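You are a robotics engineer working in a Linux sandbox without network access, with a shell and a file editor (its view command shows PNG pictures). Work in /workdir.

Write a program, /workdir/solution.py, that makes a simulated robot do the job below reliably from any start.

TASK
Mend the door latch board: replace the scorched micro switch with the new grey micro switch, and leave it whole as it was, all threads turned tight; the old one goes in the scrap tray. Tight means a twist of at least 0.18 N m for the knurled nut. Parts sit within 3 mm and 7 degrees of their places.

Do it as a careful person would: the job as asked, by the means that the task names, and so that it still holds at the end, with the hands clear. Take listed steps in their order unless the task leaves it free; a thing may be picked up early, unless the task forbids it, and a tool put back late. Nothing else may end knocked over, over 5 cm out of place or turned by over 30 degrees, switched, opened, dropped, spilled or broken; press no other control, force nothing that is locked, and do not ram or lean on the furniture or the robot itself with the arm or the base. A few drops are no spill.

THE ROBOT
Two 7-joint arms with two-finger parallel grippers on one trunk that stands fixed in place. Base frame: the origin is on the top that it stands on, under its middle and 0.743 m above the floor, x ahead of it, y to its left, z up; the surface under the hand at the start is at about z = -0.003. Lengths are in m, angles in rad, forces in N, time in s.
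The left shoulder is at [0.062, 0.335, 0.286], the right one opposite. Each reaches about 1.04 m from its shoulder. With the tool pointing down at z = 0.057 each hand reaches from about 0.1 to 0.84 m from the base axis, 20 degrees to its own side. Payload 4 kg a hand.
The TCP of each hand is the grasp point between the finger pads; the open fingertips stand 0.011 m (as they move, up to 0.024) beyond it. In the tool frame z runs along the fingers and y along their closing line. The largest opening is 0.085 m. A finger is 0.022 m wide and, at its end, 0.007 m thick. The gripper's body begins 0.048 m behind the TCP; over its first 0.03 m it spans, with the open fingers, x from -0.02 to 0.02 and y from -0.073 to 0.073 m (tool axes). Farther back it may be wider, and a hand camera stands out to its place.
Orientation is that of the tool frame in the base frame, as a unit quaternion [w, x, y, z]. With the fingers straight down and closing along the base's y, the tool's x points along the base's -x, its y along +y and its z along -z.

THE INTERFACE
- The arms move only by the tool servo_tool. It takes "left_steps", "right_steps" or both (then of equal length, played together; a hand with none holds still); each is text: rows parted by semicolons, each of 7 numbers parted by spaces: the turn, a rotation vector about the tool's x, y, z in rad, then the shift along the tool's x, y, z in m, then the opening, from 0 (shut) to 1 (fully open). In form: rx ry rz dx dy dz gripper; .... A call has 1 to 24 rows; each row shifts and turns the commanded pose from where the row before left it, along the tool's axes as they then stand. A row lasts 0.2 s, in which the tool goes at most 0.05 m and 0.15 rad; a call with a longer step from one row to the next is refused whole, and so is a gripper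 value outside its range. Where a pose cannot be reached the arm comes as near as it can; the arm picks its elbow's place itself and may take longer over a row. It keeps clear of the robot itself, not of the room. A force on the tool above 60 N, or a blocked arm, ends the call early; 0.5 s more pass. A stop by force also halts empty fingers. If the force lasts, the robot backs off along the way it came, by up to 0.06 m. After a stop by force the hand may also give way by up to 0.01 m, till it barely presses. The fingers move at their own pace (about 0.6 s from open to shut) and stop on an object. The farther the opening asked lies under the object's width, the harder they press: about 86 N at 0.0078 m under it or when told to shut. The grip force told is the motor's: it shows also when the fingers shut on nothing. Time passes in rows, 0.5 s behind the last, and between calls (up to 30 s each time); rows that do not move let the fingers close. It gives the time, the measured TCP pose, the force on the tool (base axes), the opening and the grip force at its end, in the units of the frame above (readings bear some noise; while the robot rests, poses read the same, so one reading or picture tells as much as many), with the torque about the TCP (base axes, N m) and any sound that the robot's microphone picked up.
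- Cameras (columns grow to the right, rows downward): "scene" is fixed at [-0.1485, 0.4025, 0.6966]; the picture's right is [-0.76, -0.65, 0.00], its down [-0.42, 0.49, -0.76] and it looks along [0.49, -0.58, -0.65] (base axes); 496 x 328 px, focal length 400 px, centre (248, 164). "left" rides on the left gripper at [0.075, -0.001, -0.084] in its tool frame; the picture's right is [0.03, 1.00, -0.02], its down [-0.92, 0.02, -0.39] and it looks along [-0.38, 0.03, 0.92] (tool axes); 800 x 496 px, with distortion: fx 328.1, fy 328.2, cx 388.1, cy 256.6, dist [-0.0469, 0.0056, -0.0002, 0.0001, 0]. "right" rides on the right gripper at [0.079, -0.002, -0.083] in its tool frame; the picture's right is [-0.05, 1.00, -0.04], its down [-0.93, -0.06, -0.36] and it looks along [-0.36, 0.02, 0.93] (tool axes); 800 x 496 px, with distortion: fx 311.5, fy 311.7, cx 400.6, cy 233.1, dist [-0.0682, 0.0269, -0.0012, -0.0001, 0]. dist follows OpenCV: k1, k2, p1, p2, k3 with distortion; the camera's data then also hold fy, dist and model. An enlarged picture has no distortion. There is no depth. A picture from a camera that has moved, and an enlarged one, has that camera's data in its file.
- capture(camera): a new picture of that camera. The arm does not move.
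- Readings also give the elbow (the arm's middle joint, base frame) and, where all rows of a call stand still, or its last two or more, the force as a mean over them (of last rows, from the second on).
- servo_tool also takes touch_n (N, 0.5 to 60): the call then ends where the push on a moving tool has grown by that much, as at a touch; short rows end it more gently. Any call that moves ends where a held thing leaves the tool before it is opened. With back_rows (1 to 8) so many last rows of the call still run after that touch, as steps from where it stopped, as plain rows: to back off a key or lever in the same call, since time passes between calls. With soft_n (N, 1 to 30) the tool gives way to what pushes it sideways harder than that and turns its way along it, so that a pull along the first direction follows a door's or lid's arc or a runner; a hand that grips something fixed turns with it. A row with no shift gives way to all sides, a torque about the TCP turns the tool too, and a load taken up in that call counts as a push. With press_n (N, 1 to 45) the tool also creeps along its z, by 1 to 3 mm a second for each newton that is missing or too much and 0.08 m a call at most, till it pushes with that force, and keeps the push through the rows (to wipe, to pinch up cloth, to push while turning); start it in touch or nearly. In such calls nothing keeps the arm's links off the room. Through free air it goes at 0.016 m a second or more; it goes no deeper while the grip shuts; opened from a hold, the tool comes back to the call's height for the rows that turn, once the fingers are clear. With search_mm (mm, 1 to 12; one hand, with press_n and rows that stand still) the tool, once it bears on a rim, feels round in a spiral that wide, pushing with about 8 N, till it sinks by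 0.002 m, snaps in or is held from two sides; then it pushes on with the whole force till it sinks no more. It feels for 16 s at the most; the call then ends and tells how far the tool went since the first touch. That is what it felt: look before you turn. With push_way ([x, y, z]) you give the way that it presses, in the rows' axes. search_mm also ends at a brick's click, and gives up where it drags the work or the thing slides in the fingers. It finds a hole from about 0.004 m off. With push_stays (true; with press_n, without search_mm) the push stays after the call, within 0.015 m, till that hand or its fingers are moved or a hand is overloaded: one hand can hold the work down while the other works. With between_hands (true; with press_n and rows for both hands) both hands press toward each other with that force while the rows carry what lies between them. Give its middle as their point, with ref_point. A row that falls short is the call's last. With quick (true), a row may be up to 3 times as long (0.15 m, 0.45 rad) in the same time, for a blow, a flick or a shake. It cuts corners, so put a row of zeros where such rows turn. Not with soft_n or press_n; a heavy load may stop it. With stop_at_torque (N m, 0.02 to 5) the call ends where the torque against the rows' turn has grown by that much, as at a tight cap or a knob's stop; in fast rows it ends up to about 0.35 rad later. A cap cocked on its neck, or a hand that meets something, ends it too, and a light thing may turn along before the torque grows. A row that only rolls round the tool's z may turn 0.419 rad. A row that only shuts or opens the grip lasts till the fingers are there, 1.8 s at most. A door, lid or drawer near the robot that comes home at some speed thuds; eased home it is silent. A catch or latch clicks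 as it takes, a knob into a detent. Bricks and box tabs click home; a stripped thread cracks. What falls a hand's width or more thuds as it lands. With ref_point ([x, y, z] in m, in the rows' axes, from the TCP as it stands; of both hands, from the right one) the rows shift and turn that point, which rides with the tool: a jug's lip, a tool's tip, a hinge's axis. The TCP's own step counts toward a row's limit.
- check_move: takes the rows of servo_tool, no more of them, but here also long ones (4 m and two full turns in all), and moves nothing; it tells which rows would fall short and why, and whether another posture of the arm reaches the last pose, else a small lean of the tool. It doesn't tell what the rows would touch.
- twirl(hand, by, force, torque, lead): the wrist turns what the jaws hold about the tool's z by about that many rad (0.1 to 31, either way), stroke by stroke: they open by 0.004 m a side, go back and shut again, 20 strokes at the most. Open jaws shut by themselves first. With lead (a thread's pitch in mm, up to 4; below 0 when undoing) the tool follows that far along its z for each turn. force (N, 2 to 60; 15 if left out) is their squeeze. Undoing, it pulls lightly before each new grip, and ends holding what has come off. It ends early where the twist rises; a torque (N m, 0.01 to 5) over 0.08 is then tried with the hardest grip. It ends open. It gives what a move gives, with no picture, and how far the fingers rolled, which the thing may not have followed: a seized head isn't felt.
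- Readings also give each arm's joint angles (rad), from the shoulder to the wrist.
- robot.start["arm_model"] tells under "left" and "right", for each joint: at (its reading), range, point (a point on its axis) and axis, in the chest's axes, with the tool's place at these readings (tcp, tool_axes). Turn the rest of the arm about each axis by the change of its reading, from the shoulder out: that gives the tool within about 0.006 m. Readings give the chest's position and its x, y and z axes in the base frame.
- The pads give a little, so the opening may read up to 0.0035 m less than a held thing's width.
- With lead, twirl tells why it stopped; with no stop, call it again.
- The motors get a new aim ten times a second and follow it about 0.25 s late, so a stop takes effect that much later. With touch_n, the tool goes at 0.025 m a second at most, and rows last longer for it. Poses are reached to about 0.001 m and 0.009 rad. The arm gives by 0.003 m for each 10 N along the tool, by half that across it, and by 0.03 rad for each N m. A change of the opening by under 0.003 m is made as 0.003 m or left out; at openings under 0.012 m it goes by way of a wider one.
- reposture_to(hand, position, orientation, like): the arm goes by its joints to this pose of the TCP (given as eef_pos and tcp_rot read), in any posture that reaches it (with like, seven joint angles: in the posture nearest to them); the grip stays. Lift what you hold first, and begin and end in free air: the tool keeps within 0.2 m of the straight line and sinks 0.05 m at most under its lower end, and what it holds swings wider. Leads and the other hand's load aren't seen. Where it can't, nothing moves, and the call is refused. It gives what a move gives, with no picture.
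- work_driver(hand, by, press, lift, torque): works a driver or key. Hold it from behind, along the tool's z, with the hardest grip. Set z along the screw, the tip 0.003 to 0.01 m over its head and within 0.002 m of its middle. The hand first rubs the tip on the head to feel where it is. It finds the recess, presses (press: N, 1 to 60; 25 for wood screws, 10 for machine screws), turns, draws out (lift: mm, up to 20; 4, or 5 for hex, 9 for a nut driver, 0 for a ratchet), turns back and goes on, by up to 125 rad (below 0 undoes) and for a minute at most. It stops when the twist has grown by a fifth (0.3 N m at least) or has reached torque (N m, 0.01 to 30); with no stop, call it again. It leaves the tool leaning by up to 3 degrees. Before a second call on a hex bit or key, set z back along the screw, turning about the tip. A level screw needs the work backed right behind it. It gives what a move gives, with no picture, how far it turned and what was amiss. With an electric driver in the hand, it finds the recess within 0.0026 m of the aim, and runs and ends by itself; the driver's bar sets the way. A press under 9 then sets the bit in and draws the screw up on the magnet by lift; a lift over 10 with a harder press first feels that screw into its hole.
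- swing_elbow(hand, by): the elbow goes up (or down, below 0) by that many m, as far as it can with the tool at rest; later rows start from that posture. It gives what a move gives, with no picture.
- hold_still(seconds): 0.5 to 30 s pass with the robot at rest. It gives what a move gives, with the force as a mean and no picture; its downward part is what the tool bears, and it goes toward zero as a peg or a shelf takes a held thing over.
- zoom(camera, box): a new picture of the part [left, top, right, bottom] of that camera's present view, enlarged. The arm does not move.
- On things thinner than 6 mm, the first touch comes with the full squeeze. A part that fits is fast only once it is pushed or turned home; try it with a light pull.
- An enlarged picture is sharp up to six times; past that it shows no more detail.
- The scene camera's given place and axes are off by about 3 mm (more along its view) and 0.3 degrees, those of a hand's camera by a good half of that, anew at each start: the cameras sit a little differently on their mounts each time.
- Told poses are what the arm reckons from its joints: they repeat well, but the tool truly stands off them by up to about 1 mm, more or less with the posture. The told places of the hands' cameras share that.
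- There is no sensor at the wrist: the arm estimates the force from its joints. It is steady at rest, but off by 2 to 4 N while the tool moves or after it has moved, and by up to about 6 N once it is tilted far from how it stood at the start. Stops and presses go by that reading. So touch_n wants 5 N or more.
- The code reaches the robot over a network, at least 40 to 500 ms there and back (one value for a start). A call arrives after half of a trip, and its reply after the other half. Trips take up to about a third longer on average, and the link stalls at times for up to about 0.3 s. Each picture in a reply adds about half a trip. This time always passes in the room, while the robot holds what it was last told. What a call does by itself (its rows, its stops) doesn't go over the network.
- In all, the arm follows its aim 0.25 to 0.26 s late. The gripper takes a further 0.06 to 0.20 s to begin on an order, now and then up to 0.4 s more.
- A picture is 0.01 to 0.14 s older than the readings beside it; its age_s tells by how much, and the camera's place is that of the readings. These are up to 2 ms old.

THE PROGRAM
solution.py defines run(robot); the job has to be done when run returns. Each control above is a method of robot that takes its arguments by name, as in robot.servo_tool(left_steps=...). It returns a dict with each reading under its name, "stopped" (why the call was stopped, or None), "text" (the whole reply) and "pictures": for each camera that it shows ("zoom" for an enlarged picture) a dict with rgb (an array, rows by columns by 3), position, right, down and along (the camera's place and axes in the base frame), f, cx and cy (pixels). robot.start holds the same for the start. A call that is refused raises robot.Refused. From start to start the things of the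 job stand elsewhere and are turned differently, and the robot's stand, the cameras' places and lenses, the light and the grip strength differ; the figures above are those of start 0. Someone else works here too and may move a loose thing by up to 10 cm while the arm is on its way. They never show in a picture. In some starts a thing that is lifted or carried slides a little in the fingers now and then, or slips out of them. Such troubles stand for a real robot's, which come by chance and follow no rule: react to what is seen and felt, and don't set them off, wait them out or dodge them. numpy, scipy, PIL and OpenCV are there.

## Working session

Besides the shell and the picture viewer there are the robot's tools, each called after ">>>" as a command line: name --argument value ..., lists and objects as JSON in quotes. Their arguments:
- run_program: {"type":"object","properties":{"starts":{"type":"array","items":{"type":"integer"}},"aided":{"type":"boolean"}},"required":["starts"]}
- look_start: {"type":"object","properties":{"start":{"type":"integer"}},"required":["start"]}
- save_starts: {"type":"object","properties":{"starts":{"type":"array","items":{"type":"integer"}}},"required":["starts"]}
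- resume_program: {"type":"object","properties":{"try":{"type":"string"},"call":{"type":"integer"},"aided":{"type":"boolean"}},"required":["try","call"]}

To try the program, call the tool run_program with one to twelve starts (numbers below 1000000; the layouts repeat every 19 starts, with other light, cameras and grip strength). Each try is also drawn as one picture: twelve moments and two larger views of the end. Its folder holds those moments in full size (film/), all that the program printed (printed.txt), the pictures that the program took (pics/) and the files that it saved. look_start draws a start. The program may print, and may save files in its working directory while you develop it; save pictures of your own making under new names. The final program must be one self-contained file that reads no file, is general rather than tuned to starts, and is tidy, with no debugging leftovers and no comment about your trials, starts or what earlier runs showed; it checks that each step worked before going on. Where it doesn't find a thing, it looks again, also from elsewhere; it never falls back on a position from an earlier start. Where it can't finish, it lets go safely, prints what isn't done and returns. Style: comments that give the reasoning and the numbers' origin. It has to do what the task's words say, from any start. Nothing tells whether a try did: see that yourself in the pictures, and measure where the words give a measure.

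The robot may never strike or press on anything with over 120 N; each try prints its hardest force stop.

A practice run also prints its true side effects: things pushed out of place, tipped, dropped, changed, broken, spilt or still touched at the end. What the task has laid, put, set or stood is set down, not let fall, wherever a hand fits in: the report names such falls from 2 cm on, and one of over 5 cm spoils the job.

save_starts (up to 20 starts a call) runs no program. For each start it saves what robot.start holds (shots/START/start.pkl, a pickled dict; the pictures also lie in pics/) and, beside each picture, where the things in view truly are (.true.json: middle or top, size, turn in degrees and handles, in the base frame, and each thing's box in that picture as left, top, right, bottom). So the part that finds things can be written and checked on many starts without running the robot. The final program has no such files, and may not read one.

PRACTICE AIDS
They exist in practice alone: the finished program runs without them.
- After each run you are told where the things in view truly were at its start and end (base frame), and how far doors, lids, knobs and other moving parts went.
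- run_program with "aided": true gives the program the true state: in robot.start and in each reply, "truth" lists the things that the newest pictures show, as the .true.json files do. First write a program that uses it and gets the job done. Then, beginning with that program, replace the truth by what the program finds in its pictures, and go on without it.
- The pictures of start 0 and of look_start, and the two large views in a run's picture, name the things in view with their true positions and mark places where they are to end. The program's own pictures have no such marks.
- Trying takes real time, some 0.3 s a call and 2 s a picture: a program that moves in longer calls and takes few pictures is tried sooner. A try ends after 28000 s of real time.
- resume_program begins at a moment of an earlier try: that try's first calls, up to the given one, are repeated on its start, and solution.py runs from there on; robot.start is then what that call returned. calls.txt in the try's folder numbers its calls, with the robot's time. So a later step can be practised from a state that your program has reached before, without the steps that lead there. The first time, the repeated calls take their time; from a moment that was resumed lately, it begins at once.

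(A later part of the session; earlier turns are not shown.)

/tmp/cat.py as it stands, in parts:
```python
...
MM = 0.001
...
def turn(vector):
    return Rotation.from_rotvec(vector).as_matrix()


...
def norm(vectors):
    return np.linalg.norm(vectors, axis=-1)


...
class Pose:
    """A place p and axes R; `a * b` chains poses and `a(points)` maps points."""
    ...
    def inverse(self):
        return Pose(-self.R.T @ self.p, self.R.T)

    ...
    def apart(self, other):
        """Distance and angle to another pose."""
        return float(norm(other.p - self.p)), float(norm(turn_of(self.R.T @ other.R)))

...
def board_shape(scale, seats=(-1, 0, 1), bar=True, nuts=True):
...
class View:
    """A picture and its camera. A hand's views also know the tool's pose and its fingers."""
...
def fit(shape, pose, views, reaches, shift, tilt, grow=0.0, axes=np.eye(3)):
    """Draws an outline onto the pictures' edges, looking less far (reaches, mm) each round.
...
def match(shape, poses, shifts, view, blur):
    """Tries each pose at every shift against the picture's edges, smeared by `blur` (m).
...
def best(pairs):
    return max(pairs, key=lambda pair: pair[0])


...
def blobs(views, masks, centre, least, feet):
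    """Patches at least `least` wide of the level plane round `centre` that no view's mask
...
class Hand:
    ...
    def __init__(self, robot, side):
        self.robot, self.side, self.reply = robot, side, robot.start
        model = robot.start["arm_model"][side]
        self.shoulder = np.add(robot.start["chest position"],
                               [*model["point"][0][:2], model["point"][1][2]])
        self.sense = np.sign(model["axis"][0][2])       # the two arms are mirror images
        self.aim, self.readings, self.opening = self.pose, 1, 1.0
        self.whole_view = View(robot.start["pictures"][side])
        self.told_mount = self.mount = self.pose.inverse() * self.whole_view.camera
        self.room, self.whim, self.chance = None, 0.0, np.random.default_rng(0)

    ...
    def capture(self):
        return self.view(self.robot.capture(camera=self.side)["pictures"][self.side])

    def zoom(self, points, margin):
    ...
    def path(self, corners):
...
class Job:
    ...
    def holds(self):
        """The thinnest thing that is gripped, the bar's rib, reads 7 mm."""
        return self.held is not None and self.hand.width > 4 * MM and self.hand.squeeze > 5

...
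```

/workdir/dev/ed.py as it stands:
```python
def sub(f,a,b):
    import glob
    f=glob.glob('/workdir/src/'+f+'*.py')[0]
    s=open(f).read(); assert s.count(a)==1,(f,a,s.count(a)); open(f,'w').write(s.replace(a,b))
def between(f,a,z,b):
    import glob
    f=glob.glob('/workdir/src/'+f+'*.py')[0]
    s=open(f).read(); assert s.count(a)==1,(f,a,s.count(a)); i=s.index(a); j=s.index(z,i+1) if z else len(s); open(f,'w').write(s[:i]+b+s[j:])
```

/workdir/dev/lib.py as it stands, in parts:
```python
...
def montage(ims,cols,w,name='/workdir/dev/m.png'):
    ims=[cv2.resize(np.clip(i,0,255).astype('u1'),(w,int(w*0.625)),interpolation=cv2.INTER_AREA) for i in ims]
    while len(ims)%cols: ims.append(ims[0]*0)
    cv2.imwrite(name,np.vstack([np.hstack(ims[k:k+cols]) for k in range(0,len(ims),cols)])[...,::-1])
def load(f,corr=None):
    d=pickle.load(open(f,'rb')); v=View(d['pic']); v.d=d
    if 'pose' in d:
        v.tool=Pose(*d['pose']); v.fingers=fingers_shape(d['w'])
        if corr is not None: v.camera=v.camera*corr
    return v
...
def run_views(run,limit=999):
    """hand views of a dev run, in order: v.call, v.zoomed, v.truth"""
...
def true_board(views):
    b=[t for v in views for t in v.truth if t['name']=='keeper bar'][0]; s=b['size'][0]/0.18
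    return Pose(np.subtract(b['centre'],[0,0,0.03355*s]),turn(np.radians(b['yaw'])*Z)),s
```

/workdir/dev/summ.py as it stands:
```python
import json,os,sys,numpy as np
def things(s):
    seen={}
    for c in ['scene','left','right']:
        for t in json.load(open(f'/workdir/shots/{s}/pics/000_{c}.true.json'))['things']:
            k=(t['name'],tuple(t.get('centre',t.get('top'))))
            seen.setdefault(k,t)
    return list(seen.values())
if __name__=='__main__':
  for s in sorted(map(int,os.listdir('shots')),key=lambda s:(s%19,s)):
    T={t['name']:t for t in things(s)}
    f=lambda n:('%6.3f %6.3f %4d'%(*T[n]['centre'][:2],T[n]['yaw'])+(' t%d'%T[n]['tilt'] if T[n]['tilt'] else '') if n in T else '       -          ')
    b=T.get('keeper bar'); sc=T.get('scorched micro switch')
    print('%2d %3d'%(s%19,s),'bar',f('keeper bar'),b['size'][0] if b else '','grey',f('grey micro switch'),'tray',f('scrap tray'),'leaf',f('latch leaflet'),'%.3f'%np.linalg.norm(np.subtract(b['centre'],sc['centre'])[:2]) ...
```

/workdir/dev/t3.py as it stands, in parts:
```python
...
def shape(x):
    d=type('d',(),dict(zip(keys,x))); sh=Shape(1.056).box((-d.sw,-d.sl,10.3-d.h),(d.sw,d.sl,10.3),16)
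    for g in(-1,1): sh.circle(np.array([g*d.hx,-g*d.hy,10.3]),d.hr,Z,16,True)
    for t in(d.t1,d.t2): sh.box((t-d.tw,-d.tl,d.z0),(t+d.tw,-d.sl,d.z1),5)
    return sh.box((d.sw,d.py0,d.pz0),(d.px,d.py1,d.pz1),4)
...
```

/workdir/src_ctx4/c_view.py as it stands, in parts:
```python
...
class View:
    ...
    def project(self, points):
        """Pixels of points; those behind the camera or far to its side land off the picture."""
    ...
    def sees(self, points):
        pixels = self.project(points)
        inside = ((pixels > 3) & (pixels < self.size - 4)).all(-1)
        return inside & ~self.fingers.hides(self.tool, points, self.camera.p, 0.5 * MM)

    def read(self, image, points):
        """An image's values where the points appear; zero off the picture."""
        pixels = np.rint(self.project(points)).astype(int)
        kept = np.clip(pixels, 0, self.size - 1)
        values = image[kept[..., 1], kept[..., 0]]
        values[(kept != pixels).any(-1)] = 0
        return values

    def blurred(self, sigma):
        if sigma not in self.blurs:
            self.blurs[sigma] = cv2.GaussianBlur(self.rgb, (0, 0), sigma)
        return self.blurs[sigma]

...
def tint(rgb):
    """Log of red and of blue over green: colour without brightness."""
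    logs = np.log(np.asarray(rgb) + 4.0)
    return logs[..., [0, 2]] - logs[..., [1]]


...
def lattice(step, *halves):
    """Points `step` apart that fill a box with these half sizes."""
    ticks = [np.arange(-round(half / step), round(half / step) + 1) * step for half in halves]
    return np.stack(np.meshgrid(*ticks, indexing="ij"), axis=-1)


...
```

View /workdir/dev/m.png

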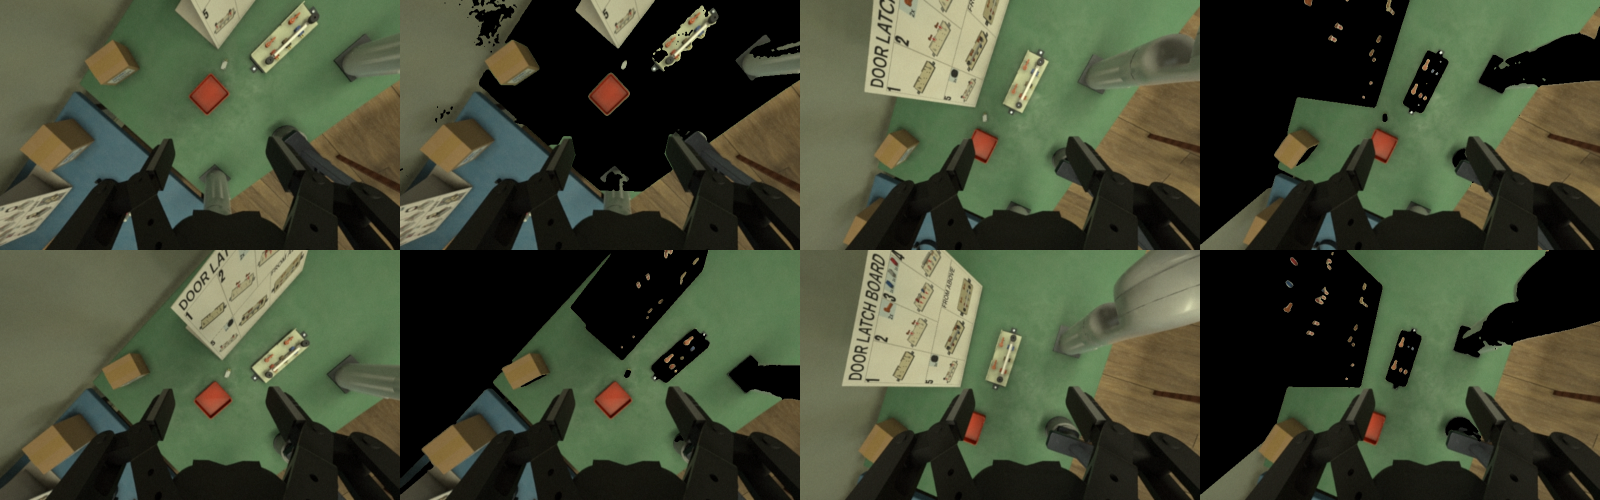

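```bash
cd /workdir && python3 - <<'E'
exec(open('/workdir/dev/ed.py').read())
between('c_','''    @functools.cached_property
    def mat(self):''','''    @functools.cached_property
    def bare(self):''','''    @functools.cached_property
    def green(self):
        """The mat's tint in this camera: the greenest large thing right before the robot."""
        bench = lattice(5 * MM, 0.2, 0.3, 0).reshape(-1, 3) + 0.25 * X
        tints = tint(self.read(self.blurred(1), bench[self.sees(bench)]))
        return np.median(tints[np.argsort(tints.sum(1))[:len(tints) // 2]], axis=0)

    @functools.cached_property
    def mat(self):
        """Where the bench's green mat shows. A colour cast shifts all tints alike, and in any
        light those of grey things lie about (0.23, 0.13) from the mat's."""
        tints = tint(self.blurred(1)) - self.green
        free = np.ones(tints.shape[:2], np.uint8)
        for low, high in self.fingers.boxes:                        # the pads mirror the green
            corners = self.project(self.tool(list(itertools.product(*zip(low, high)))))
            cv2.fillConvexPoly(free, cv2.convexHull(corners.astype(np.int32)), 0)
        for _ in range(2):
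            alike = tints[(free > 0) & (norm(tints) < 0.08)]
            tints -= alike.sum(0) / (len(alike) + 2000)
        greyer, aside = tints @ [0.87, 0.49], tints @ [-0.49, 0.87]
        return cv2.medianBlur(free * ((greyer > -0.2) & (greyer < 0.115) & (abs(aside) < 0.1)), 5)

''')
E
sed -n 1,30p dev/ed.py; grep -n "def green" -A32 src/c_view.py | tail -12
```

```text
def sub(f,a,b):
    import glob
    f=glob.glob('/workdir/src/'+f+'*.py')[0]
    s=open(f).read(); assert s.count(a)==1,(f,a,s.count(a)); open(f,'w').write(s.replace(a,b))
def between(f,a,z,b):
    import glob
    f=glob.glob('/workdir/src/'+f+'*.py')[0]
    s=open(f).read(); assert s.count(a)==1,(f,a,s.count(a)); i=s.index(a); j=s.index(z,i+1) if z else len(s); open(f,'w').write(s[:i]+b+s[j:])
75-    @functools.cached_property
76-    def bare(self):
77-        """Where nothing stands before the mat. Clear glass shows only by its rim and streaks,
78-        so whatever a small outline spans does not count as bare."""
79-        shade = np.log(self.blurred(1).mean(-1) + 4)
80-        contrast = np.abs(shade - cv2.GaussianBlur(shade, (0, 0), 3))
81-        inland = cv2.erode(self.mat, np.ones((13, 13)))
82-        bare = cv2.erode(self.mat, np.ones((3, 3)))
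83-        bare &= 1 - cv2.dilate(inland * (contrast > 0.05), np.ones((5, 5)))
84-        outlines = cv2.findContours(1 - bare, cv2.RETR_CCOMP, cv2.CHAIN_APPROX_SIMPLE)
85-        for outline, links in zip(outlines[0], outlines[1][0]):
86-            extent = max(cv2.boundingRect(outline)[2:])
```

```bash
cd /workdir && cat > dev/t2.py <<'E'
exec(open('/workdir/dev/lib.py').read())
np.set_printoptions(precision=2)
ims=[]
for run in sorted(glob.glob('runs/01[79]_*')):
    V=[v for v in run_views(run,40) if not v.zoomed]
    g=V[0].green; D=[]
    for v in V:
        v.green=g; t=tint(v.blurred(1))-g; m=cv2.erode(v.mat,np.ones((9,9)))>0; D.append(np.median(t[m],axis=0))
    D=np.array(D); print(run[-7:],g,len(V),D.min(0),D.max(0))
    v=V[min(3,len(V)-1)]; ims.append(v.rgb*(1-v.mat[...,None])+v.mat[...,None]*(1-v.bare[...,None])*[0,0,200])
montage(ims,4,480)
E
python3 dev/t2.py
```

```text
start58 [-0.24 -0.19] 14 [-0.01 -0.01] [0.01 0.  ]
start62 [-0.16 -0.15] 14 [-0.01 -0.  ] [0. 0.]
start63 [-0.23 -0.26] 15 [-0.02 -0.01] [0. 0.]
start71 [-0.25 -0.13] 14 [0.01 0.  ] [0.02 0.01]
start76 [-0.25 -0.25] 14 [-0.02 -0.  ] [0. 0.]
start78 [-0.12 -0.23] 14 [-0.01 -0.  ] [0. 0.]
start80 [-0.29 -0.32] 14 [-0.01 -0.01] [0.01 0.  ]
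start82 [-0.28 -0.25] 14 [-0.01  0.  ] [0.01 0.01]
start84 [-0.22 -0.3 ] 29 [0.01 0.  ] [0.02 0.02]
start85 [-0.19 -0.28] 14 [-0.01 -0.01] [0.01 0.  ]
start86 [-0.27 -0.24] 14 [-0.02 -0.01] [0. 0.]
start88 [-0.28 -0.19] 14 [-0. -0.] [0.01 0.  ]
start89 [-0.18 -0.12] 14 [-0.02 -0.01] [-0.01  0.  ]
start90 [-0.25 -0.27] 18 [0. 0.] [0.02 0.01]
start92 [-0.27 -0.38] 20 [-0. -0.] [0.   0.01]
start94 [-0.16 -0.17] 14 [-0.02 -0.  ] [0. 0.]
```

View /workdir/dev/m.png

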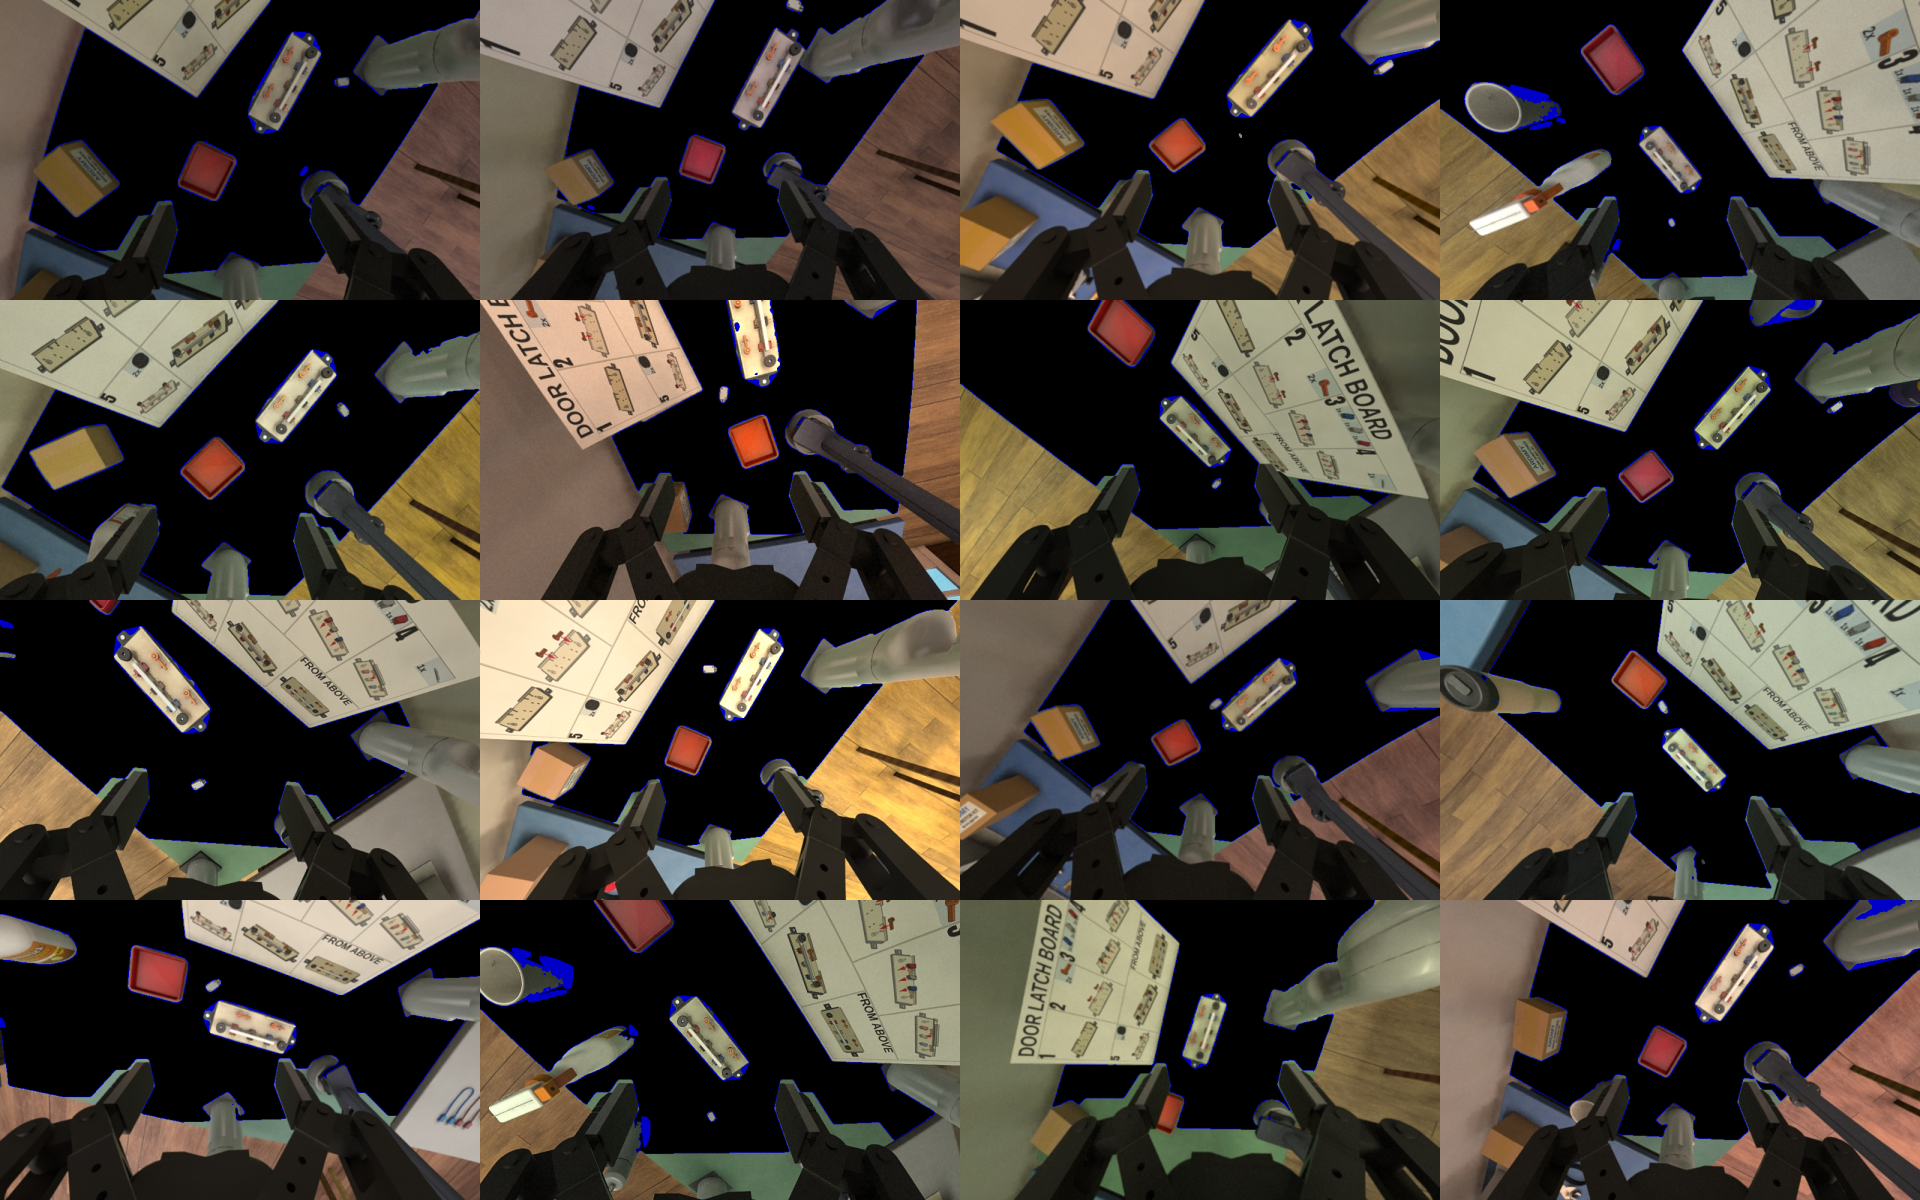

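```bash
cd /workdir && python3 - <<'E'
import glob,json,numpy as np
D=[]
for f in sorted(glob.glob('runs/01[79]_*/pics/000_left.json'))+glob.glob('shots/*/pics/000_left.json'):
    d=json.load(open(f)); k=d['dist']; rr=np.linspace(0,4,41); der=1+3*k[0]*rr+5*k[1]*rr**2+7*k[4]*rr**3
    if '92' in f or der.min()<0.3: print(f,k,d['f'],der.min().round(2))
    D.append(k)
print(np.min(D,0),np.max(D,0))
E
cat > dev/t2.py <<'E'
exec(open('/workdir/dev/lib.py').read())
for r in ('019_start92','019_start94'):
  V=[v for v in run_views('runs/'+r,12) if not v.zoomed][:4]
  for v in V[2:]:
    print((v.tool.inverse()*v.camera).p, v.fingers.boxes[1])
  low,high=v.fingers.boxes[0]; print(v.project(v.tool(list(itertools.product(*zip(low, high))))).round().T)
E
python3 dev/t2.py
```

```text
runs/019_start90/pics/000_left.json [-0.0446, -0.0023, -0.0001, -0.0013, 0] 334.0 0.28
runs/019_start92/pics/000_left.json [-0.0192, 0.0094, 0.0005, 0.0008, 0] 248.9 0.98
shots/13/pics/000_left.json [-0.0194, -0.0065, 0.0001, 0.0005, 0] 302.9 0.25
[-0.0749 -0.0065 -0.0017 -0.0025  0.    ] [0.0009 0.0369 0.0029 0.002  0.    ]
[ 0.0741 -0.0046 -0.0795] (array([-0.011 , -0.05  , -0.0276]), array([ 0.011 , -0.0425,  0.0104]))
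[ 0.0741 -0.0046 -0.0795] (array([-0.011 , -0.05  , -0.0276]), array([ 0.011 , -0.0425,  0.0104]))
[[-228.  216. 1487.  725. -684.  136. 1509.  861.]
 [1099.  457. 1281.  480. 1056.  373. 1340.  387.]]
[ 0.0819 -0.004  -0.0854] (array([-0.011 , -0.0501, -0.0277]), array([ 0.011 , -0.0426,  0.0103]))
[ 0.0819 -0.004  -0.0854] (array([-0.011 , -0.0501, -0.0277]), array([ 0.011 , -0.0426,  0.0103]))
[[  82.  183. 1243.  649. -616.  117. 1585.  743.]
 [ 631.  465. 1218.  494.  946.  381. 1207.  410.]]
```

```bash
cd /workdir && python3 - <<'E'
exec(open('/workdir/dev/ed.py').read())
sub('c_','''        for _ in range(2):
            alike = tints[(free > 0) & (norm(tints) < 0.08)]
            tints -= alike.sum(0) / (len(alike) + 2000)
''','')
sub('e_','''        return self.view(self.robot.capture(camera=self.side)["pictures"][self.side])
''','''        """A whole picture. The first one shows the bench before the robot, so its green holds."""
        view = self.view(self.robot.capture(camera=self.side)["pictures"][self.side])
        self.first_view = self.first_view or view
        view.green = self.first_view.green
        return view
''')
sub('e_','''        self.whole_view = View(robot.start["pictures"][side])
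''','''        self.whole_view, self.first_view = View(robot.start["pictures"][side]), None
''')
E
cat > dev/t3.py <<'E'
exec(open('/workdir/dev/lib.py').read())
np.set_printoptions(precision=1)
feet=np.array([(0,0,0),(0.062,0.335,0),(0.062,-0.335,0)])
def boards(views):
    found=[]
    shifts = lattice(3 * MM, 0.024, 0.024, 0).reshape(-1, 3)
    for used in (views[-1:], views)[:len(views)]:
        for blob in blobs(used, [view.mat for view in used], np.array([0.35, 0, 0.012]), 0.04, feet):
            if 0.16 < blob.long < 0.29 and 0.06 < blob.short < 0.14:
                for flip, scale in itertools.product((0, np.pi), (0.91, 0.97, 1.03, 1.09)):
                    shape = board_shape(scale)
                    poses = [Pose(blob.centre, turn((blob.yaw + flip + sway) * Z)) * Pose([0, -0.014, -0.015]) for sway in np.linspace(-0.1,0.1,7)]
                    _, pose = best(match(shape, poses, shifts, views[-1], 2 * MM))
                    pose, grown, score = fit(shape, pose, views, (6, 4, 3, 3), (5, 5, 5 if len(views)>1 else 2), (0, 0, 0.03), 0.03)
                    found.append((score, pose, scale * grown))
    return found
for run in sorted(glob.glob('runs/01[179]_*')):
    A=run_views(run,14); V=[v for v in A if not v.zoomed]; B,s=true_board(A)
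    for v in V: v.green=V[0].green
    out=''
    for k in range(3):
        t=time.time(); f=boards(V[k:k+1]); t=time.time()-t
        good=[x for x in f if norm((x[1].p-B.p)[:2])<0.008 and x[1].apart(B)[1]<0.03 and abs(x[2]/s-1)<0.035]; bad=[x for x in f if x not in good]
        out+=' | good %d %.2f bad %.2f'%(len(good),max([0]+[x[0] for x in good]),max([0]+[x[0] for x in bad]))
    print(run[-7:],'%.2f'%s,out,'%.1fs'%t)
E
python3 dev/t3.py; grep -h "^    board score" runs/01[79]_*/log.txt | cut -c1-150
```

```text
_start3 1.06  | good 0 0.00 bad 0.36 | good 3 0.78 bad 0.47 | good 4 0.86 bad 0.49 2.4s
_start5 1.09  | good 2 0.83 bad 0.50 | good 0 0.00 bad 0.00 | good 2 0.82 bad 0.48 4.1s
_start7 1.04  | good 2 0.70 bad 0.50 | good 3 0.75 bad 0.60 | good 2 0.70 bad 0.51 2.4s
start58 0.95  | good 2 0.76 bad 0.60 | good 3 0.84 bad 0.55 | good 2 0.72 bad 0.55 2.4s
start62 1.09  | good 1 0.71 bad 0.52 | good 0 0.00 bad 0.00 | good 2 0.73 bad 0.45 2.2s
start63 0.94  | good 2 0.69 bad 0.60 | good 2 0.69 bad 0.63 | good 2 0.70 bad 0.55 2.2s
start71 0.93  | good 3 0.76 bad 0.46 | good 2 0.88 bad 0.64 | good 2 0.71 bad 0.58 2.2s
start76 0.94  | good 2 0.71 bad 0.54 | good 3 0.82 bad 0.53 | good 2 0.76 bad 0.57 2.2s
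start78 1.01  | good 2 0.81 bad 0.66 | good 4 0.85 bad 0.58 | good 2 0.76 bad 0.61 2.2s
start80 0.99  | good 4 0.79 bad 0.48 | good 0 0.00 bad 0.00 | good 3 0.76 bad 0.47 2.2s
start82 0.94  | good 2 0.80 bad 0.70 | good 3 0.77 bad 0.61 | good 3 0.80 bad 0.57 2.2s
start84 1.09  | good 0 0.00 bad 0.00 | good 1 0.78 bad 0.62 | good 0 0.00 bad 0.00 0.1s
start85 0.96  | good 2 0.84 bad 0.69 | good 4 0.78 bad 0.53 | good 2 0.73 bad 0.62 2.2s
start86 0.94  | good 3 0.68 bad 0.50 | good 1 0.71 bad 0.66 | good 3 0.67 bad 0.48 2.2s
start88 0.96  | good 4 0.71 bad 0.47 | good 3 0.85 bad 0.58 | good 2 0.67 bad 0.60 2.2s
start89 1.02  | good 3 0.70 bad 0.51 | good 0 0.00 bad 0.00 | good 3 0.72 bad 0.51 2.4s
start90 0.93  | good 3 0.85 bad 0.46 | good 0 0.00 bad 0.00 | good 2 0.83 bad 0.58 2.3s
start92 0.96  | good 2 0.78 bad 0.64 | good 4 0.75 bad 0.52 | good 2 0.64 bad 0.63 2.2s
start94 0.95  | good 3 0.70 bad 0.59 | good 2 0.82 bad 0.71 | good 2 0.70 bad 0.55 2.3s
    board score 0.78 [0.229 -0.166 -0.004] 171.8 ERR [0.8 -0.4 -1.3] yaw -86.5/-86.0 tilt 0.0/0 size 0.171
    board score 0.90 [0.229 -0.166 -0.004] 171.2 ERR [0.9 -0.3 -1.2] yaw -86.5/-86.0 tilt 0.0/0 size 0.171
    board score 0.74 [0.159 -0.199 -0.001] 197.2 ERR [0.2 1.3 0.2] yaw -91.1/-91.0 tilt 0.0/0 size 0.196
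    board score 0.90 [0.159 -0.199 -0.001] 196.3 ERR [0.2 0.7 -0.1] yaw -91.2/-91.0 tilt 0.0/0 size 0.196
    board score 0.71 [0.184 -0.13 -0.003] 170.8 ERR [1 0.3 -0.6] yaw -94.4/-94.0 tilt 0.0/0 size 0.17
    board score 0.86 [0.184 -0.13 -0.004] 170 ERR [0.6 0.4 -1.3] yaw -94.3/-94.0 tilt 0.0/0 size 0.17
    board score 0.76 [0.449 0.045 -0.002] 169.7 ERR [1 -2 -1.1] yaw -178.8/-179.0 tilt 0.0/0 size 0.168
    board score 0.88 [0.449 0.046 -0.001] 168.6 ERR [0.7 -1.2 -0.7] yaw -178.7/-179.0 tilt 0.0/0 size 0.168
    board score 0.77 [0.211 -0.114 -0.004] 170.4 ERR [0.6 0.7 -1.4] yaw -88.0/-88.0 tilt 0.0/0 size 0.169
    board score 0.89 [0.211 -0.114 -0.004] 169.5 ERR [0.6 0.7 -0.9] yaw -87.9/-88.0 tilt 0.0/0 size 0.169
    board score 0.81 [0.233 -0.155 -0] 181.7 ERR [0.4 1.3 -0.4] yaw -49.4/-49.0 tilt 0.0/0 size 0.181
    board score 0.90 [0.233 -0.155 -0] 181.2 ERR [0.4 0.9 -0.7] yaw -49.3/-49.0 tilt 0.0/0 size 0.181
    board score 0.79 [0.375 0.01 -0.009] 178.9 ERR [0.9 1.9 -0.5] yaw 175.3/175.0 tilt 0.0/0 size 0.178
    board score 0.90 [0.375 0.009 -0.009] 178.7 ERR [0.9 1.1 -1.1] yaw 175.3/175.0 tilt 0.0/0 size 0.178
    board score 0.80 [0.184 -0.131 -0.004] 170.6 ERR [1.5 -0.7 -1.5] yaw -94.4/-94.0 tilt 0.0/0 size 0.17
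    board score 0.91 [0.184 -0.13 -0.003] 169.7 ERR [0.5 -0.1 -0.6] yaw -94.4/-94.0 tilt 0.0/0 size 0.17
    board score 0.44 [0.522 -0 0.011] 187.6 ERR [-12 -3.3 17.7] yaw 177.4/177.0 tilt 0.0/0 size 0.196
    board score 0.21 [0.522 0.003 0.012] 180.3 ERR [-11.7 0.2 17.7] yaw 178.3/177.0 tilt 0.0/0 size 0.196
    board score 0.46 [0.522 -0 0.009] 188.4 ERR [-11.7 -3.3 16.5] yaw 177.3/177.0 tilt 0.0/0 size 0.196
    board score 0.13 [0.522 -0.001 0.006] 184 ERR [-11.7 -4.2 12.6] yaw 175.3/177.0 tilt 0.0/0 size 0.196
    board score 0.53 [0.527 0.003 -0] 191.6 ERR [-7.3 0.2 7.6] yaw 177.1/177.0 tilt 0.0/0 size 0.196
    board score 0.49 [0.529 0.005 -0.003] 191.7 ERR [-5.2 1.5 4.8] yaw 177.4/177.0 tilt 0.0/0 size 0.196
    board score 0.77 [0.226 -0.207 -0.001] 172.7 ERR [0.2 0.4 -0.5] yaw -91.2/-91.0 tilt 0.0/0 size 0.172
    board score 0.89 [0.226 -0.207 -0] 171.6 ERR [0.2 0.1 -0.3] yaw -91.4/-91.0 tilt 0.0/0 size 0.172
    board score 0.70 [0.246 -0.041 -0.007] 170.2 ERR [-0.1 2.4 -1] yaw -85.6/-86.0 tilt 0.0/0 size 0.169
    board score 0.85 [0.246 -0.041 -0.007] 169.1 ERR [-0.1 1.6 -1.5] yaw -85.6/-86.0 tilt 0.0/0 size 0.169
    board score 0.75 [0.364 0.092 -0.001] 173.5 ERR [-0.5 1.1 -0.2] yaw -174.2/-174.0 tilt 0.0/0 size 0.173
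    board score 0.89 [0.364 0.092 -0.001] 172.7 ERR [-0.1 0.6 -0.4] yaw -174.1/-174.0 tilt 0.0/0 size 0.173
    board score 0.77 [0.236 0.126 -0.001] 184.8 ERR [0.6 -1 -0.7] yaw -141.1/-141.0 tilt 0.0/0 size 0.184
    board score 0.90 [0.236 0.127 -0.001] 184.7 ERR [0.8 -0.4 -1] yaw -141.0/-141.0 tilt 0.0/0 size 0.184
    board score 0.84 [0.446 0.045 -0.001] 168.7 ERR [-1.5 -1.8 -0.4] yaw -179.0/-179.0 tilt 0.0/0 size 0.168
    board score 0.91 [0.447 0.046 -0.001] 168.4 ERR [-1 -1.4 -0.3] yaw -178.9/-179.0 tilt 0.0/0 size 0.168
    board score 0.77 [0.216 -0.099 -0.001] 172.2 ERR [0.6 0.8 -1] yaw -84.9/-85.0 tilt 0.0/0 size 0.171
    board score 0.89 [0.215 -0.099 -0.001] 171.4 ERR [0.4 0.7 -1] yaw -84.9/-85.0 tilt 0.0/0 size 0.171
```

```bash
cd /workdir && for r in 80 90 94 82; do echo == $r; grep -h "go_over\|stroke\|SETBACK" runs/019_start$r/log.txt | sed -n '9,$p' | cut -c1-130 | grep -v "cost 0\.[0-9]* " | head -14; done; python3 dev/summ.py | awk '$1==6||$1==11||$1==15||$1==17'
```

```text
== 80
    go_over 0 51 cost -6.449 gap [0.035] route gap 0.035 top 0.2067 [0.513 -0.692 0.077 1.2 0 -0]
    stroke 0 [-0.692 1.708]
    go_over 0 66 cost -5.812 gap [0.028] route gap 0.02839 top 0.102 [0.392 -0.929 0.077 1.4 0 -0]
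    stroke 0 [-0.529 1.471]
    go_over 0 64 cost -5.807 gap [0.027] route gap 0.0278 top 0.08607 [0.393 -0.93 0.077 1.4 0 -0]
    stroke 0 [-0.53 1.47]
540 t786 twirl l 1  {'by': 1.5, 'torque': 0.5, 'lead': 0.8} [295.2 15.7 56.8] F [0 -1.7 0.8] Tz 0.01 w 0.0359 0.1 q3,7 [0.37 -1.7]
548 t806 twirl l 1  {'by': 1.5, 'torque': 0.5, 'lead': 0.8} [294.6 15.1 56.7] F [-0.6 -2.1 0.5] Tz 0.03 w 0.0363 0.0 q3,7 [0.72 -1
    go_over 0 50 cost -6.5 gap [0.035] route gap 0.03446 top 0.102 [0.513 -0.693 0.077 1.2 0 -0]
    stroke 0 [-0.693 1.707]
662 t990 twirl l 1  {'by': 1.5, 'torque': 0.5, 'lead': 0.8} [454.7 2 56.5] F [-0.5 -2.3 -0.6] Tz 0.02 w 0.0352 0.1 q3,7 [0.71 -1.2
670 t1010 twirl l 1  {'by': 1.5, 'torque': 0.5, 'lead': 0.8} [454.8 2.1 57] F [0.6 -1.6 0.7] Tz -0.03 w 0.0359 0.0 q3,7 [0.83 -1.3
== 90
    go_over 60 135 cost 4.314e-05 gap [0.173] route gap 0.09753 top 0.38 [0.428 -0.89 0.365 -0.006 -0.001 -0.15]
    go_over 0 16 cost -7.461 gap [0.035] route gap 0.035 top 0.212 [0.543 -0.549 0.083 0 0 -0]
    stroke 0 [-2.449 1.351]
    go_over 0 7 cost -7.411 gap [0.035] route gap 0.035 top 0.102 [0.422 -0.743 0.083 0 0 -0]
    stroke 0 [-2.643 1.157]
    SETBACK the arm fell short of its aim attempt>scrap_scorched>scrap>release_at>let_go>move>follow
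    go_over 13 36 cost 2.372 gap [0.032] route gap 0.02614 top 0.1252 [0.758 -0.462 0.059 -1.153 -0.179 -0.146]
    go_over 0 7 cost -7.461 gap [0.035] route gap 0.035 top 0.0896 [0.423 -0.743 0.083 -0 0 -0]
    stroke 0 [-2.643 1.157]
    SETBACK stopped in row 3 (left hand): the force on the tool passed its limit at 60 N (the readings are from after the stop); t
    go_over 0 7 cost -6.498 gap [0.035] route gap 0.035 top 0.102 [0.423 -0.742 0.083 0 0 -0]
    stroke 0 [-2.642 1.158]
505 t849 twirl l 1  {'by': 1.5, 'torque': 0.5, 'lead': 0.8} [371.7 44.6 63.3] F [-0.5 0.5 -1] Tz 0.03 w 0.0343 0.0 q3,7 [0.35 -0.3
513 t869 twirl l 1  {'by': 1.5, 'torque': 0.5, 'lead': 0.8} [372.3 44.5 63.8] F [1.3 -0.8 -0.9] Tz -0.15 w 0.0343 0.1 q3,7 [0.33 -
== 94
    go_over 0 7 cost -7.461 gap [0.035] route gap 0.035 top 0.2091 [0.382 -1.172 0.084 -0 0 -0]
    stroke 0 [-3.072 0.728]
    go_over 1 67 cost -5.426 gap [0.025] route gap 0.02526 top 0.102 [0.532 -1.261 0.084 1.45 0 -0]
    stroke 0 [-0.761 1.139]
    go_over 1 65 cost -5.346 gap [0.025] route gap 0.02542 top 0.102 [0.532 -1.26 0.084 1.45 0 -0]
    stroke 0 [-0.76 1.14]
523 t833 twirl l 1  {'by': 1.5, 'torque': 0.5, 'lead': 0.8} [222.3 -176.3 63.7] F [-1.1 0.7 0.8] Tz -0.02 w 0.0341 0.0 q3,7 [0.7 -
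531 t853 twirl l 1  {'by': 1.5, 'torque': 0.5, 'lead': 0.8} [222.5 -175.6 63.5] F [-0.9 0 -0.1] Tz 0.03 w 0.0341 0.1 q3,7 [0.9 -1.
    go_over 0 7 cost -7.436 gap [0.035] route gap 0.02967 top 0.102 [0.382 -1.173 0.084 -0 0 -0]
    stroke 0 [-3.073 0.727]
610 t1016 twirl l 1  {'by': 1.5, 'torque': 0.5, 'lead': 0.8} [209 -23.5 63.7] F [1 -2.3 -0.1] Tz -0.08 w 0.0335 0.1 q3,7 [0.1 -0.5
618 t1036 twirl l 1  {'by': 1.5, 'torque': 0.5, 'lead': 0.8} [208.9 -23.2 63.9] F [-0.7 -0.5 -0.2] Tz -0.02 w 0.0345 0.1 q3,7 [0.5
== 82
    go_over 0 7 cost -7.461 gap [0.035] route gap 0.035 top 0.211 [0.405 -1.245 0.081 0 0 -0]
    stroke 0 [-3.145 0.655]
    go_over 0 25 cost -7.324 gap [0.035] route gap 0.035 top 0.102 [0.549 -1.355 0.081 -0 0 -0]
    stroke 0 [-3.255 0.545]
    go_over 18 36 cost 40.87 gap [-0.052] route gap -0.03355 top 0.102 [0.625 -1.708 0.053 -1.695 0.585 -0.073]
    SETBACK the arm fell short of its aim attempt><lambda>>fit_in>take>go_over>follow
    SETBACK the arm fell short of its aim attempt>recover>let_go>move>follow
    SETBACK stopped in row 1 (right hand): the arm was blocked (arm near the other arm); the commanded pose is now the measured on
    SETBACK stopped in row 1 (right hand): the arm was blocked (arm near the other arm); the commanded pose is now the measured on
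    SETBACK the arm fell short of its aim attempt>recover>let_go>move>follow
 6   6 bar  0.183 -0.130  -94 0.17 grey -0.016 -0.291   75 tray  0.274  0.142 -107 leaf  0.498 -0.139  -88 0.004
 6  25 bar  0.183 -0.130  -94 0.17 grey -0.016 -0.291   75 tray        -           leaf  0.498 -0.139  -88 0.004
 6  44 bar  0.183 -0.130  -94 0.17 grey -0.016 -0.291   75 tray  0.274  0.142 -107 leaf  0.498 -0.139  -88 0.004
11  11 bar  0.260 -0.153  -85 0.178 grey  0.341 -0.052  168 tray  0.295  0.149  -95 leaf  0.566 -0.117  -84 0.004
11  30 bar  0.260 -0.153  -85 0.178 grey  0.341 -0.052  168 tray  0.295  0.149  -95 leaf  0.566 -0.117  -84 0.004
15  15 bar  0.290 -0.162  -50 0.17 grey  0.395 -0.276 -170 tray        -           leaf  0.534 -0.093  -32 0.004
15  34 bar  0.290 -0.162  -50 0.17 grey  0.395 -0.276 -170 tray        -           leaf  0.534 -0.093  -32 0.004
17  17 bar  0.234 -0.062  -88 0.181 grey  0.323 -0.079  147 tray  0.308  0.208  -87 leaf  0.503 -0.120  -79 0.004
17  36 bar  0.234 -0.062  -88 0.181 grey  0.323 -0.079  147 tray  0.308  0.208  -87 leaf  0.503 -0.120  -79 0.004
```

```bash
cd /workdir && grep -n -B14 -A8 "SETBACK stopped in row 3" runs/019_start90/log.txt | cut -c1-235; grep -B8 -A3 "SETBACK the arm fell short" runs/019_start90/log.txt | cut -c1-200
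```

```text
404-416 t669 servo l 2 0.22  [371.7 44.9 63.3] F [0.2 0 -1.2] Tz -0.01 w 0.0224 18.8 q3,7 [0.88 -1.15] el [0.14 0.05 0.59] 
405-417 t672 servo l 10 0.22  [371.8 44.8 63.1] F [-2.5 2.7 -0.1] Tz 0.1 w 0.0224 17.9 q3,7 [-0.94 1.09] el [0.37 0.29 0.57] 
406-418 t673 servo l 2 0.35  [371.8 44.6 62.3] F [0.5 1.1 0.2] Tz 0.14 w 0.0304 0.0 q3,7 [-0.93 1.09] el [0.37 0.29 0.57] 
407-419 t677 servo l 10 0.35  [372 44.9 62.7] F [-1.1 -1 -0.6] Tz 0.08 w 0.0304 0.0 q3,7 [0.77 -1.23] el [0.16 0.06 0.6] 
408-420 t679 servo l 2 0.35  [371.8 44.8 63.3] F [-0.7 -0.9 -0.9] Tz 0.06 w 0.0304 0.1 q3,7 [0.77 -1.23] el [0.16 0.06 0.6] 
409-421 t680 servo l 2 0.22  [371.7 44.8 63.3] F [-0.6 -1.3 -0.7] Tz 0.03 w 0.0224 18.4 q3,7 [0.77 -1.23] el [0.16 0.06 0.6] 
410-422 t684 servo l 10 0.22  [371.6 44.7 63.1] F [-1.4 1.4 1] Tz 0.01 w 0.0224 18.6 q3,7 [-0.96 1.08] el [0.37 0.3 0.56] 
411-423 t685 servo l 2 0.35  [371.7 44.9 62] F [0.3 -1 -1.7] Tz 0.02 w 0.0307 0.1 q3,7 [-0.96 1.08] el [0.37 0.29 0.56] 
412-424 t688 servo l 10 0.35  [371.5 44.1 62.4] F [-1.2 0.1 -2.1] Tz -0.01 w 0.0307 0.0 q3,7 [0.88 -1.16] el [0.14 0.05 0.58] 
413-425 t689 servo l 2 0.35  [372.2 44.2 63.3] F [-0.3 0.7 -2.4] Tz -0.04 w 0.0307 0.0 q3,7 [0.88 -1.15] el [0.14 0.05 0.59] 
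414-426 t690 servo l 2 0.22  [371.7 44.4 63.3] F [-0.1 0.2 -2.3] Tz 0.0 w 0.0224 18.4 q3,7 [0.88 -1.15] el [0.14 0.05 0.59] 
415-427 t694 servo l 10 0.22  [372.1 44.7 63.2] F [-0.3 1.9 -0.7] Tz 0.08 w 0.0224 17.8 q3,7 [-0.96 1.07] el [0.37 0.29 0.56] 
416-428 t695 servo l 2 0.35  [371.6 44.7 62.7] F [1 -0.6 -0.3] Tz 0.03 w 0.0304 0.1 q3,7 [-0.96 1.07] el [0.37 0.29 0.56] 
417-429 t696 servo l 10 0.35  [371.3 39 62.8] F [-0.5 -0.1 -1.3] Tz 0.1 w 0.0304 0.0 q3,7 [-0.42 0.73] el [0.3 0.22 0.62] ['stops so far: 1, the hardest at 60 N', 'stopped in row 3 (left hand): the force on the tool passed its limit at
418:    SETBACK stopped in row 3 (left hand): the force on the tool passed its limit at 60 N (the readings are from after the stop); the commanded pose is now the measured one attempt><lambda>>tighten>stroke>roll_to>swing
419-430 t698 servo l 3 0.35  [371 39.1 62.8] F [-1.1 0.6 -1.6] Tz 0.08 w 0.0304 0.1 q3,7 [-0.43 0.74] el [0.3 0.22 0.62] ['stops so far: 1, the hardest at 60 N']
420-431 t699 servo l 2 0.49  [371 39.1 62.8] F [-1.1 0.6 -1.5] Tz 0.08 w 0.0424 0.0 q3,7 [-0.43 0.74] el [0.3 0.22 0.62] ['stops so far: 1, the hardest at 60 N']
421-432 t700 servo l 5 0.49  [370.9 39.4 92.5] F [-0.3 0.9 -2.7] Tz 0.01 w 0.0424 0.1 q3,7 [-0.47 0.76] el [0.28 0.24 0.63] ['stops so far: 1, the hardest at 60 N']
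422-    go_over 0 7 cost -6.498 gap [0.035] route gap 0.035 top 0.102 [0.423 -0.742 0.083 0 0 -0]
423-434 t703 servo l 12 0.40  [371.6 44.3 83.3] F [0.3 0.5 -0.5] Tz 0.02 w 0.0343 0.0 q3,7 [-0.16 -0.12] el [0.25 0.2 0.64] ['stops so far: 1, the hardest at 60 N']
424-    stroke 0 [-2.642 1.158]
425-437 t705 servo l 4 0.40  [371.6 43.5 83.5] F [0.3 0.7 0.5] Tz 0.04 w 0.0343 0.2 q3,7 [0.77 -0.59] el [0.15 0.08 0.61] ['stops so far: 1, the hardest at 60 N']
426-438 t706 servo l 2 0.40  [371.9 43.8 83.1] F [0 0.5 0.7] Tz 0.06 w 0.0343 0.0 q3,7 [0.77 -0.59] el [0.15 0.08 0.61] ['stops so far: 1, the hardest at 60 N']
    sight scrap tray score 0.95 [0.738 -0.01 -0] [0.53 1.12 0.05] ERR [-0.7 -0.5 0.9] yaw 178.1/178.0 tilt 0.0/0
    held scorched switch score 0.88 [0.739 -0.016 0.083] [0.13 0.04 -0.16] [-0 0 -0] ERR [-0.9 0.1 0.7] yaw 88.4/88.0 tilt 9.0/9
257 t419 servo l 5 0.00  [736.5 -9.4 52] F [-0.4 -0.7 -1.3] Tz 0.14 w 0.0148 49.7 q3,7 [-0.3 1.06] el [0.43 0.18 0.41] 
258 t420 servo l 2 0.00  [736.6 -9.4 52.1] F [-0.5 -1 -1.1] Tz 0.16 w 0.0148 49.8 q3,7 [-0.3 1.06] el [0.43 0.18 0.41] 
259 t424 servo l 15 0.00 {'touch_n': 8} [737.5 -9.7 30.7] F [-2.6 0.9 5.4] Tz 0.21 w 0.0148 50.4 q3,7 [-0.3 1.06] el [0.44 0.18 0.4] 
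    lowered [1.04 -0.343 -1.126]
260 t425 servo l 2 0.31  [737.5 -9.5 30.5] F [-1.7 0.2 -2.7] Tz 0.18 w 0.0268 0.0 q3,7 [-0.3 1.06] el [0.43 0.18 0.4] 
261 t427 servo l 5 0.31  [736.8 -9.6 54.1] F [2.9 0.1 -2.5] Tz -0.09 w 0.0268 0.0 q3,7 [-0.3 1.06] el [0.43 0.18 0.41] 
    SETBACK the arm fell short of its aim attempt>scrap_scorched>scrap>release_at>let_go>move>follow
262 t428 servo l 3 0.31  [736.9 -9.7 53.6] F [2.5 0 -1.8] Tz -0.1 w 0.0268 0.0 q3,7 [-0.3 1.06] el [0.43 0.18 0.41] 
263 t429 servo l 2 0.45  [736.9 -9.7 53.6] F [2.4 -0.1 -1.8] Tz -0.1 w 0.0387 0.1 q3,7 [-0.3 1.06] el [0.43 0.18 0.41] 
264 t431 servo l 5 0.45  [736.7 -9.8 84] F [0 1.8 -2.3] Tz -0.01 w 0.0387 0.0 q3,7 [-0.3 1.07] el [0.43 0.18 0.42] 
```

```bash
cd /workdir && grep -h "^    light" runs/01[0-9]_*/log.txt | tr -d '\n'; echo; grep -h "^    held" runs/01[79]_*/log.txt | python3 -c "
import sys,re
for l in sys.stdin:
    v=re.findall(r'\[([^\]]*)\]',l); d=[abs(float(x)) for x in v[1].split()]; r=[abs(float(x)) for x in v[2].split()]; s=float(re.search('score (\S+)',l)[1])
    if max(d)>1.2 or max(r)>0.04 or s<0.5: print(l.strip()[:170])
"; python3 - <<'E'
import sys; sys.path.insert(0,'dev')
from summ import things
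import collections,os
c=collections.Counter(t['name'] for s in os.listdir('shots') for t in things(int(s))); print(dict(c))
E
```

```text
    light [213 96 175]    light [133 60 113]    light [91 43 95]    light [115 47 132]    light [141 68 120]    light [152 62 105]    light [134 69 141]    light [211 92 164]    light [114 41 81]    light [140 70 134]    light [218 103 176]    light [104 54 118]    light [162 59 111]    light [113 49 103]    light [134 54 91]    light [129 64 119]
held first nut score 0.93 [0.224 -0.09 0.061] [-1.29 0.39 -0.57] [-0 -0.01 0] ERR [-0 -0.6 -1.3] yaw -140.1/6.0 tilt 0.7/1
held first nut score 0.93 [0.161 -0.112 0.07] [-1.27 0.01 -0.17] [-0 -0 -0] ERR [-0.4 -0.7 -0.2] yaw -148.6/69.0 tilt 0.1/0
held second nut score 0.92 [0.059 -0.22 0.028] [-1.46 -0.01 0.04] [0 -0 0] ERR [-0.7 -0.1 -0.4] yaw -121.4/-160.0 tilt 0.1/0
held second nut score 0.94 [0.286 0.083 0.066] [-1.5 -0.32 -0.81] [-0 -0.01 -0] ERR [-0.8 -1.2 -0.8] yaw -118.8/137.0 tilt 0.6/0
held first nut score 0.92 [0.208 -0.024 0.064] [-1.54 0.2 -0.49] [-0 -0.01 0] ERR [-0.2 -0.6 -1] yaw -138.4/-100.0 tilt 0.3/0
held second nut score 0.84 [0.222 -0.178 0.064] [-1.48 -0.25 -0.44] [-0 -0.01 -0] ERR [0.3 -0.9 -1] yaw -114.8/67.0 tilt 0.7/1
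{'cam lever': 78, 'red micro switch': 38, 'grey micro switch': 40, 'blue micro switch': 38, 'keeper bar': 40, 'knurled nut': 80, 'scorched micro switch': 38, 'latch scrap': 37, 'latte mug': 5, 'latch leaflet': 40, 'scrap tray': 31, 'switch carton': 22, 'kitchen cleaner spray': 9, 'pepper mill': 5, 'cordless drill': 4, 'vinegar bottle': 3, 'tumbler': 8, 'travel mug': 7, 'cleaner bottle': 6, 'bleach bottle': 6}<string>:4: SyntaxWarning: invalid escape sequence '\S'
```

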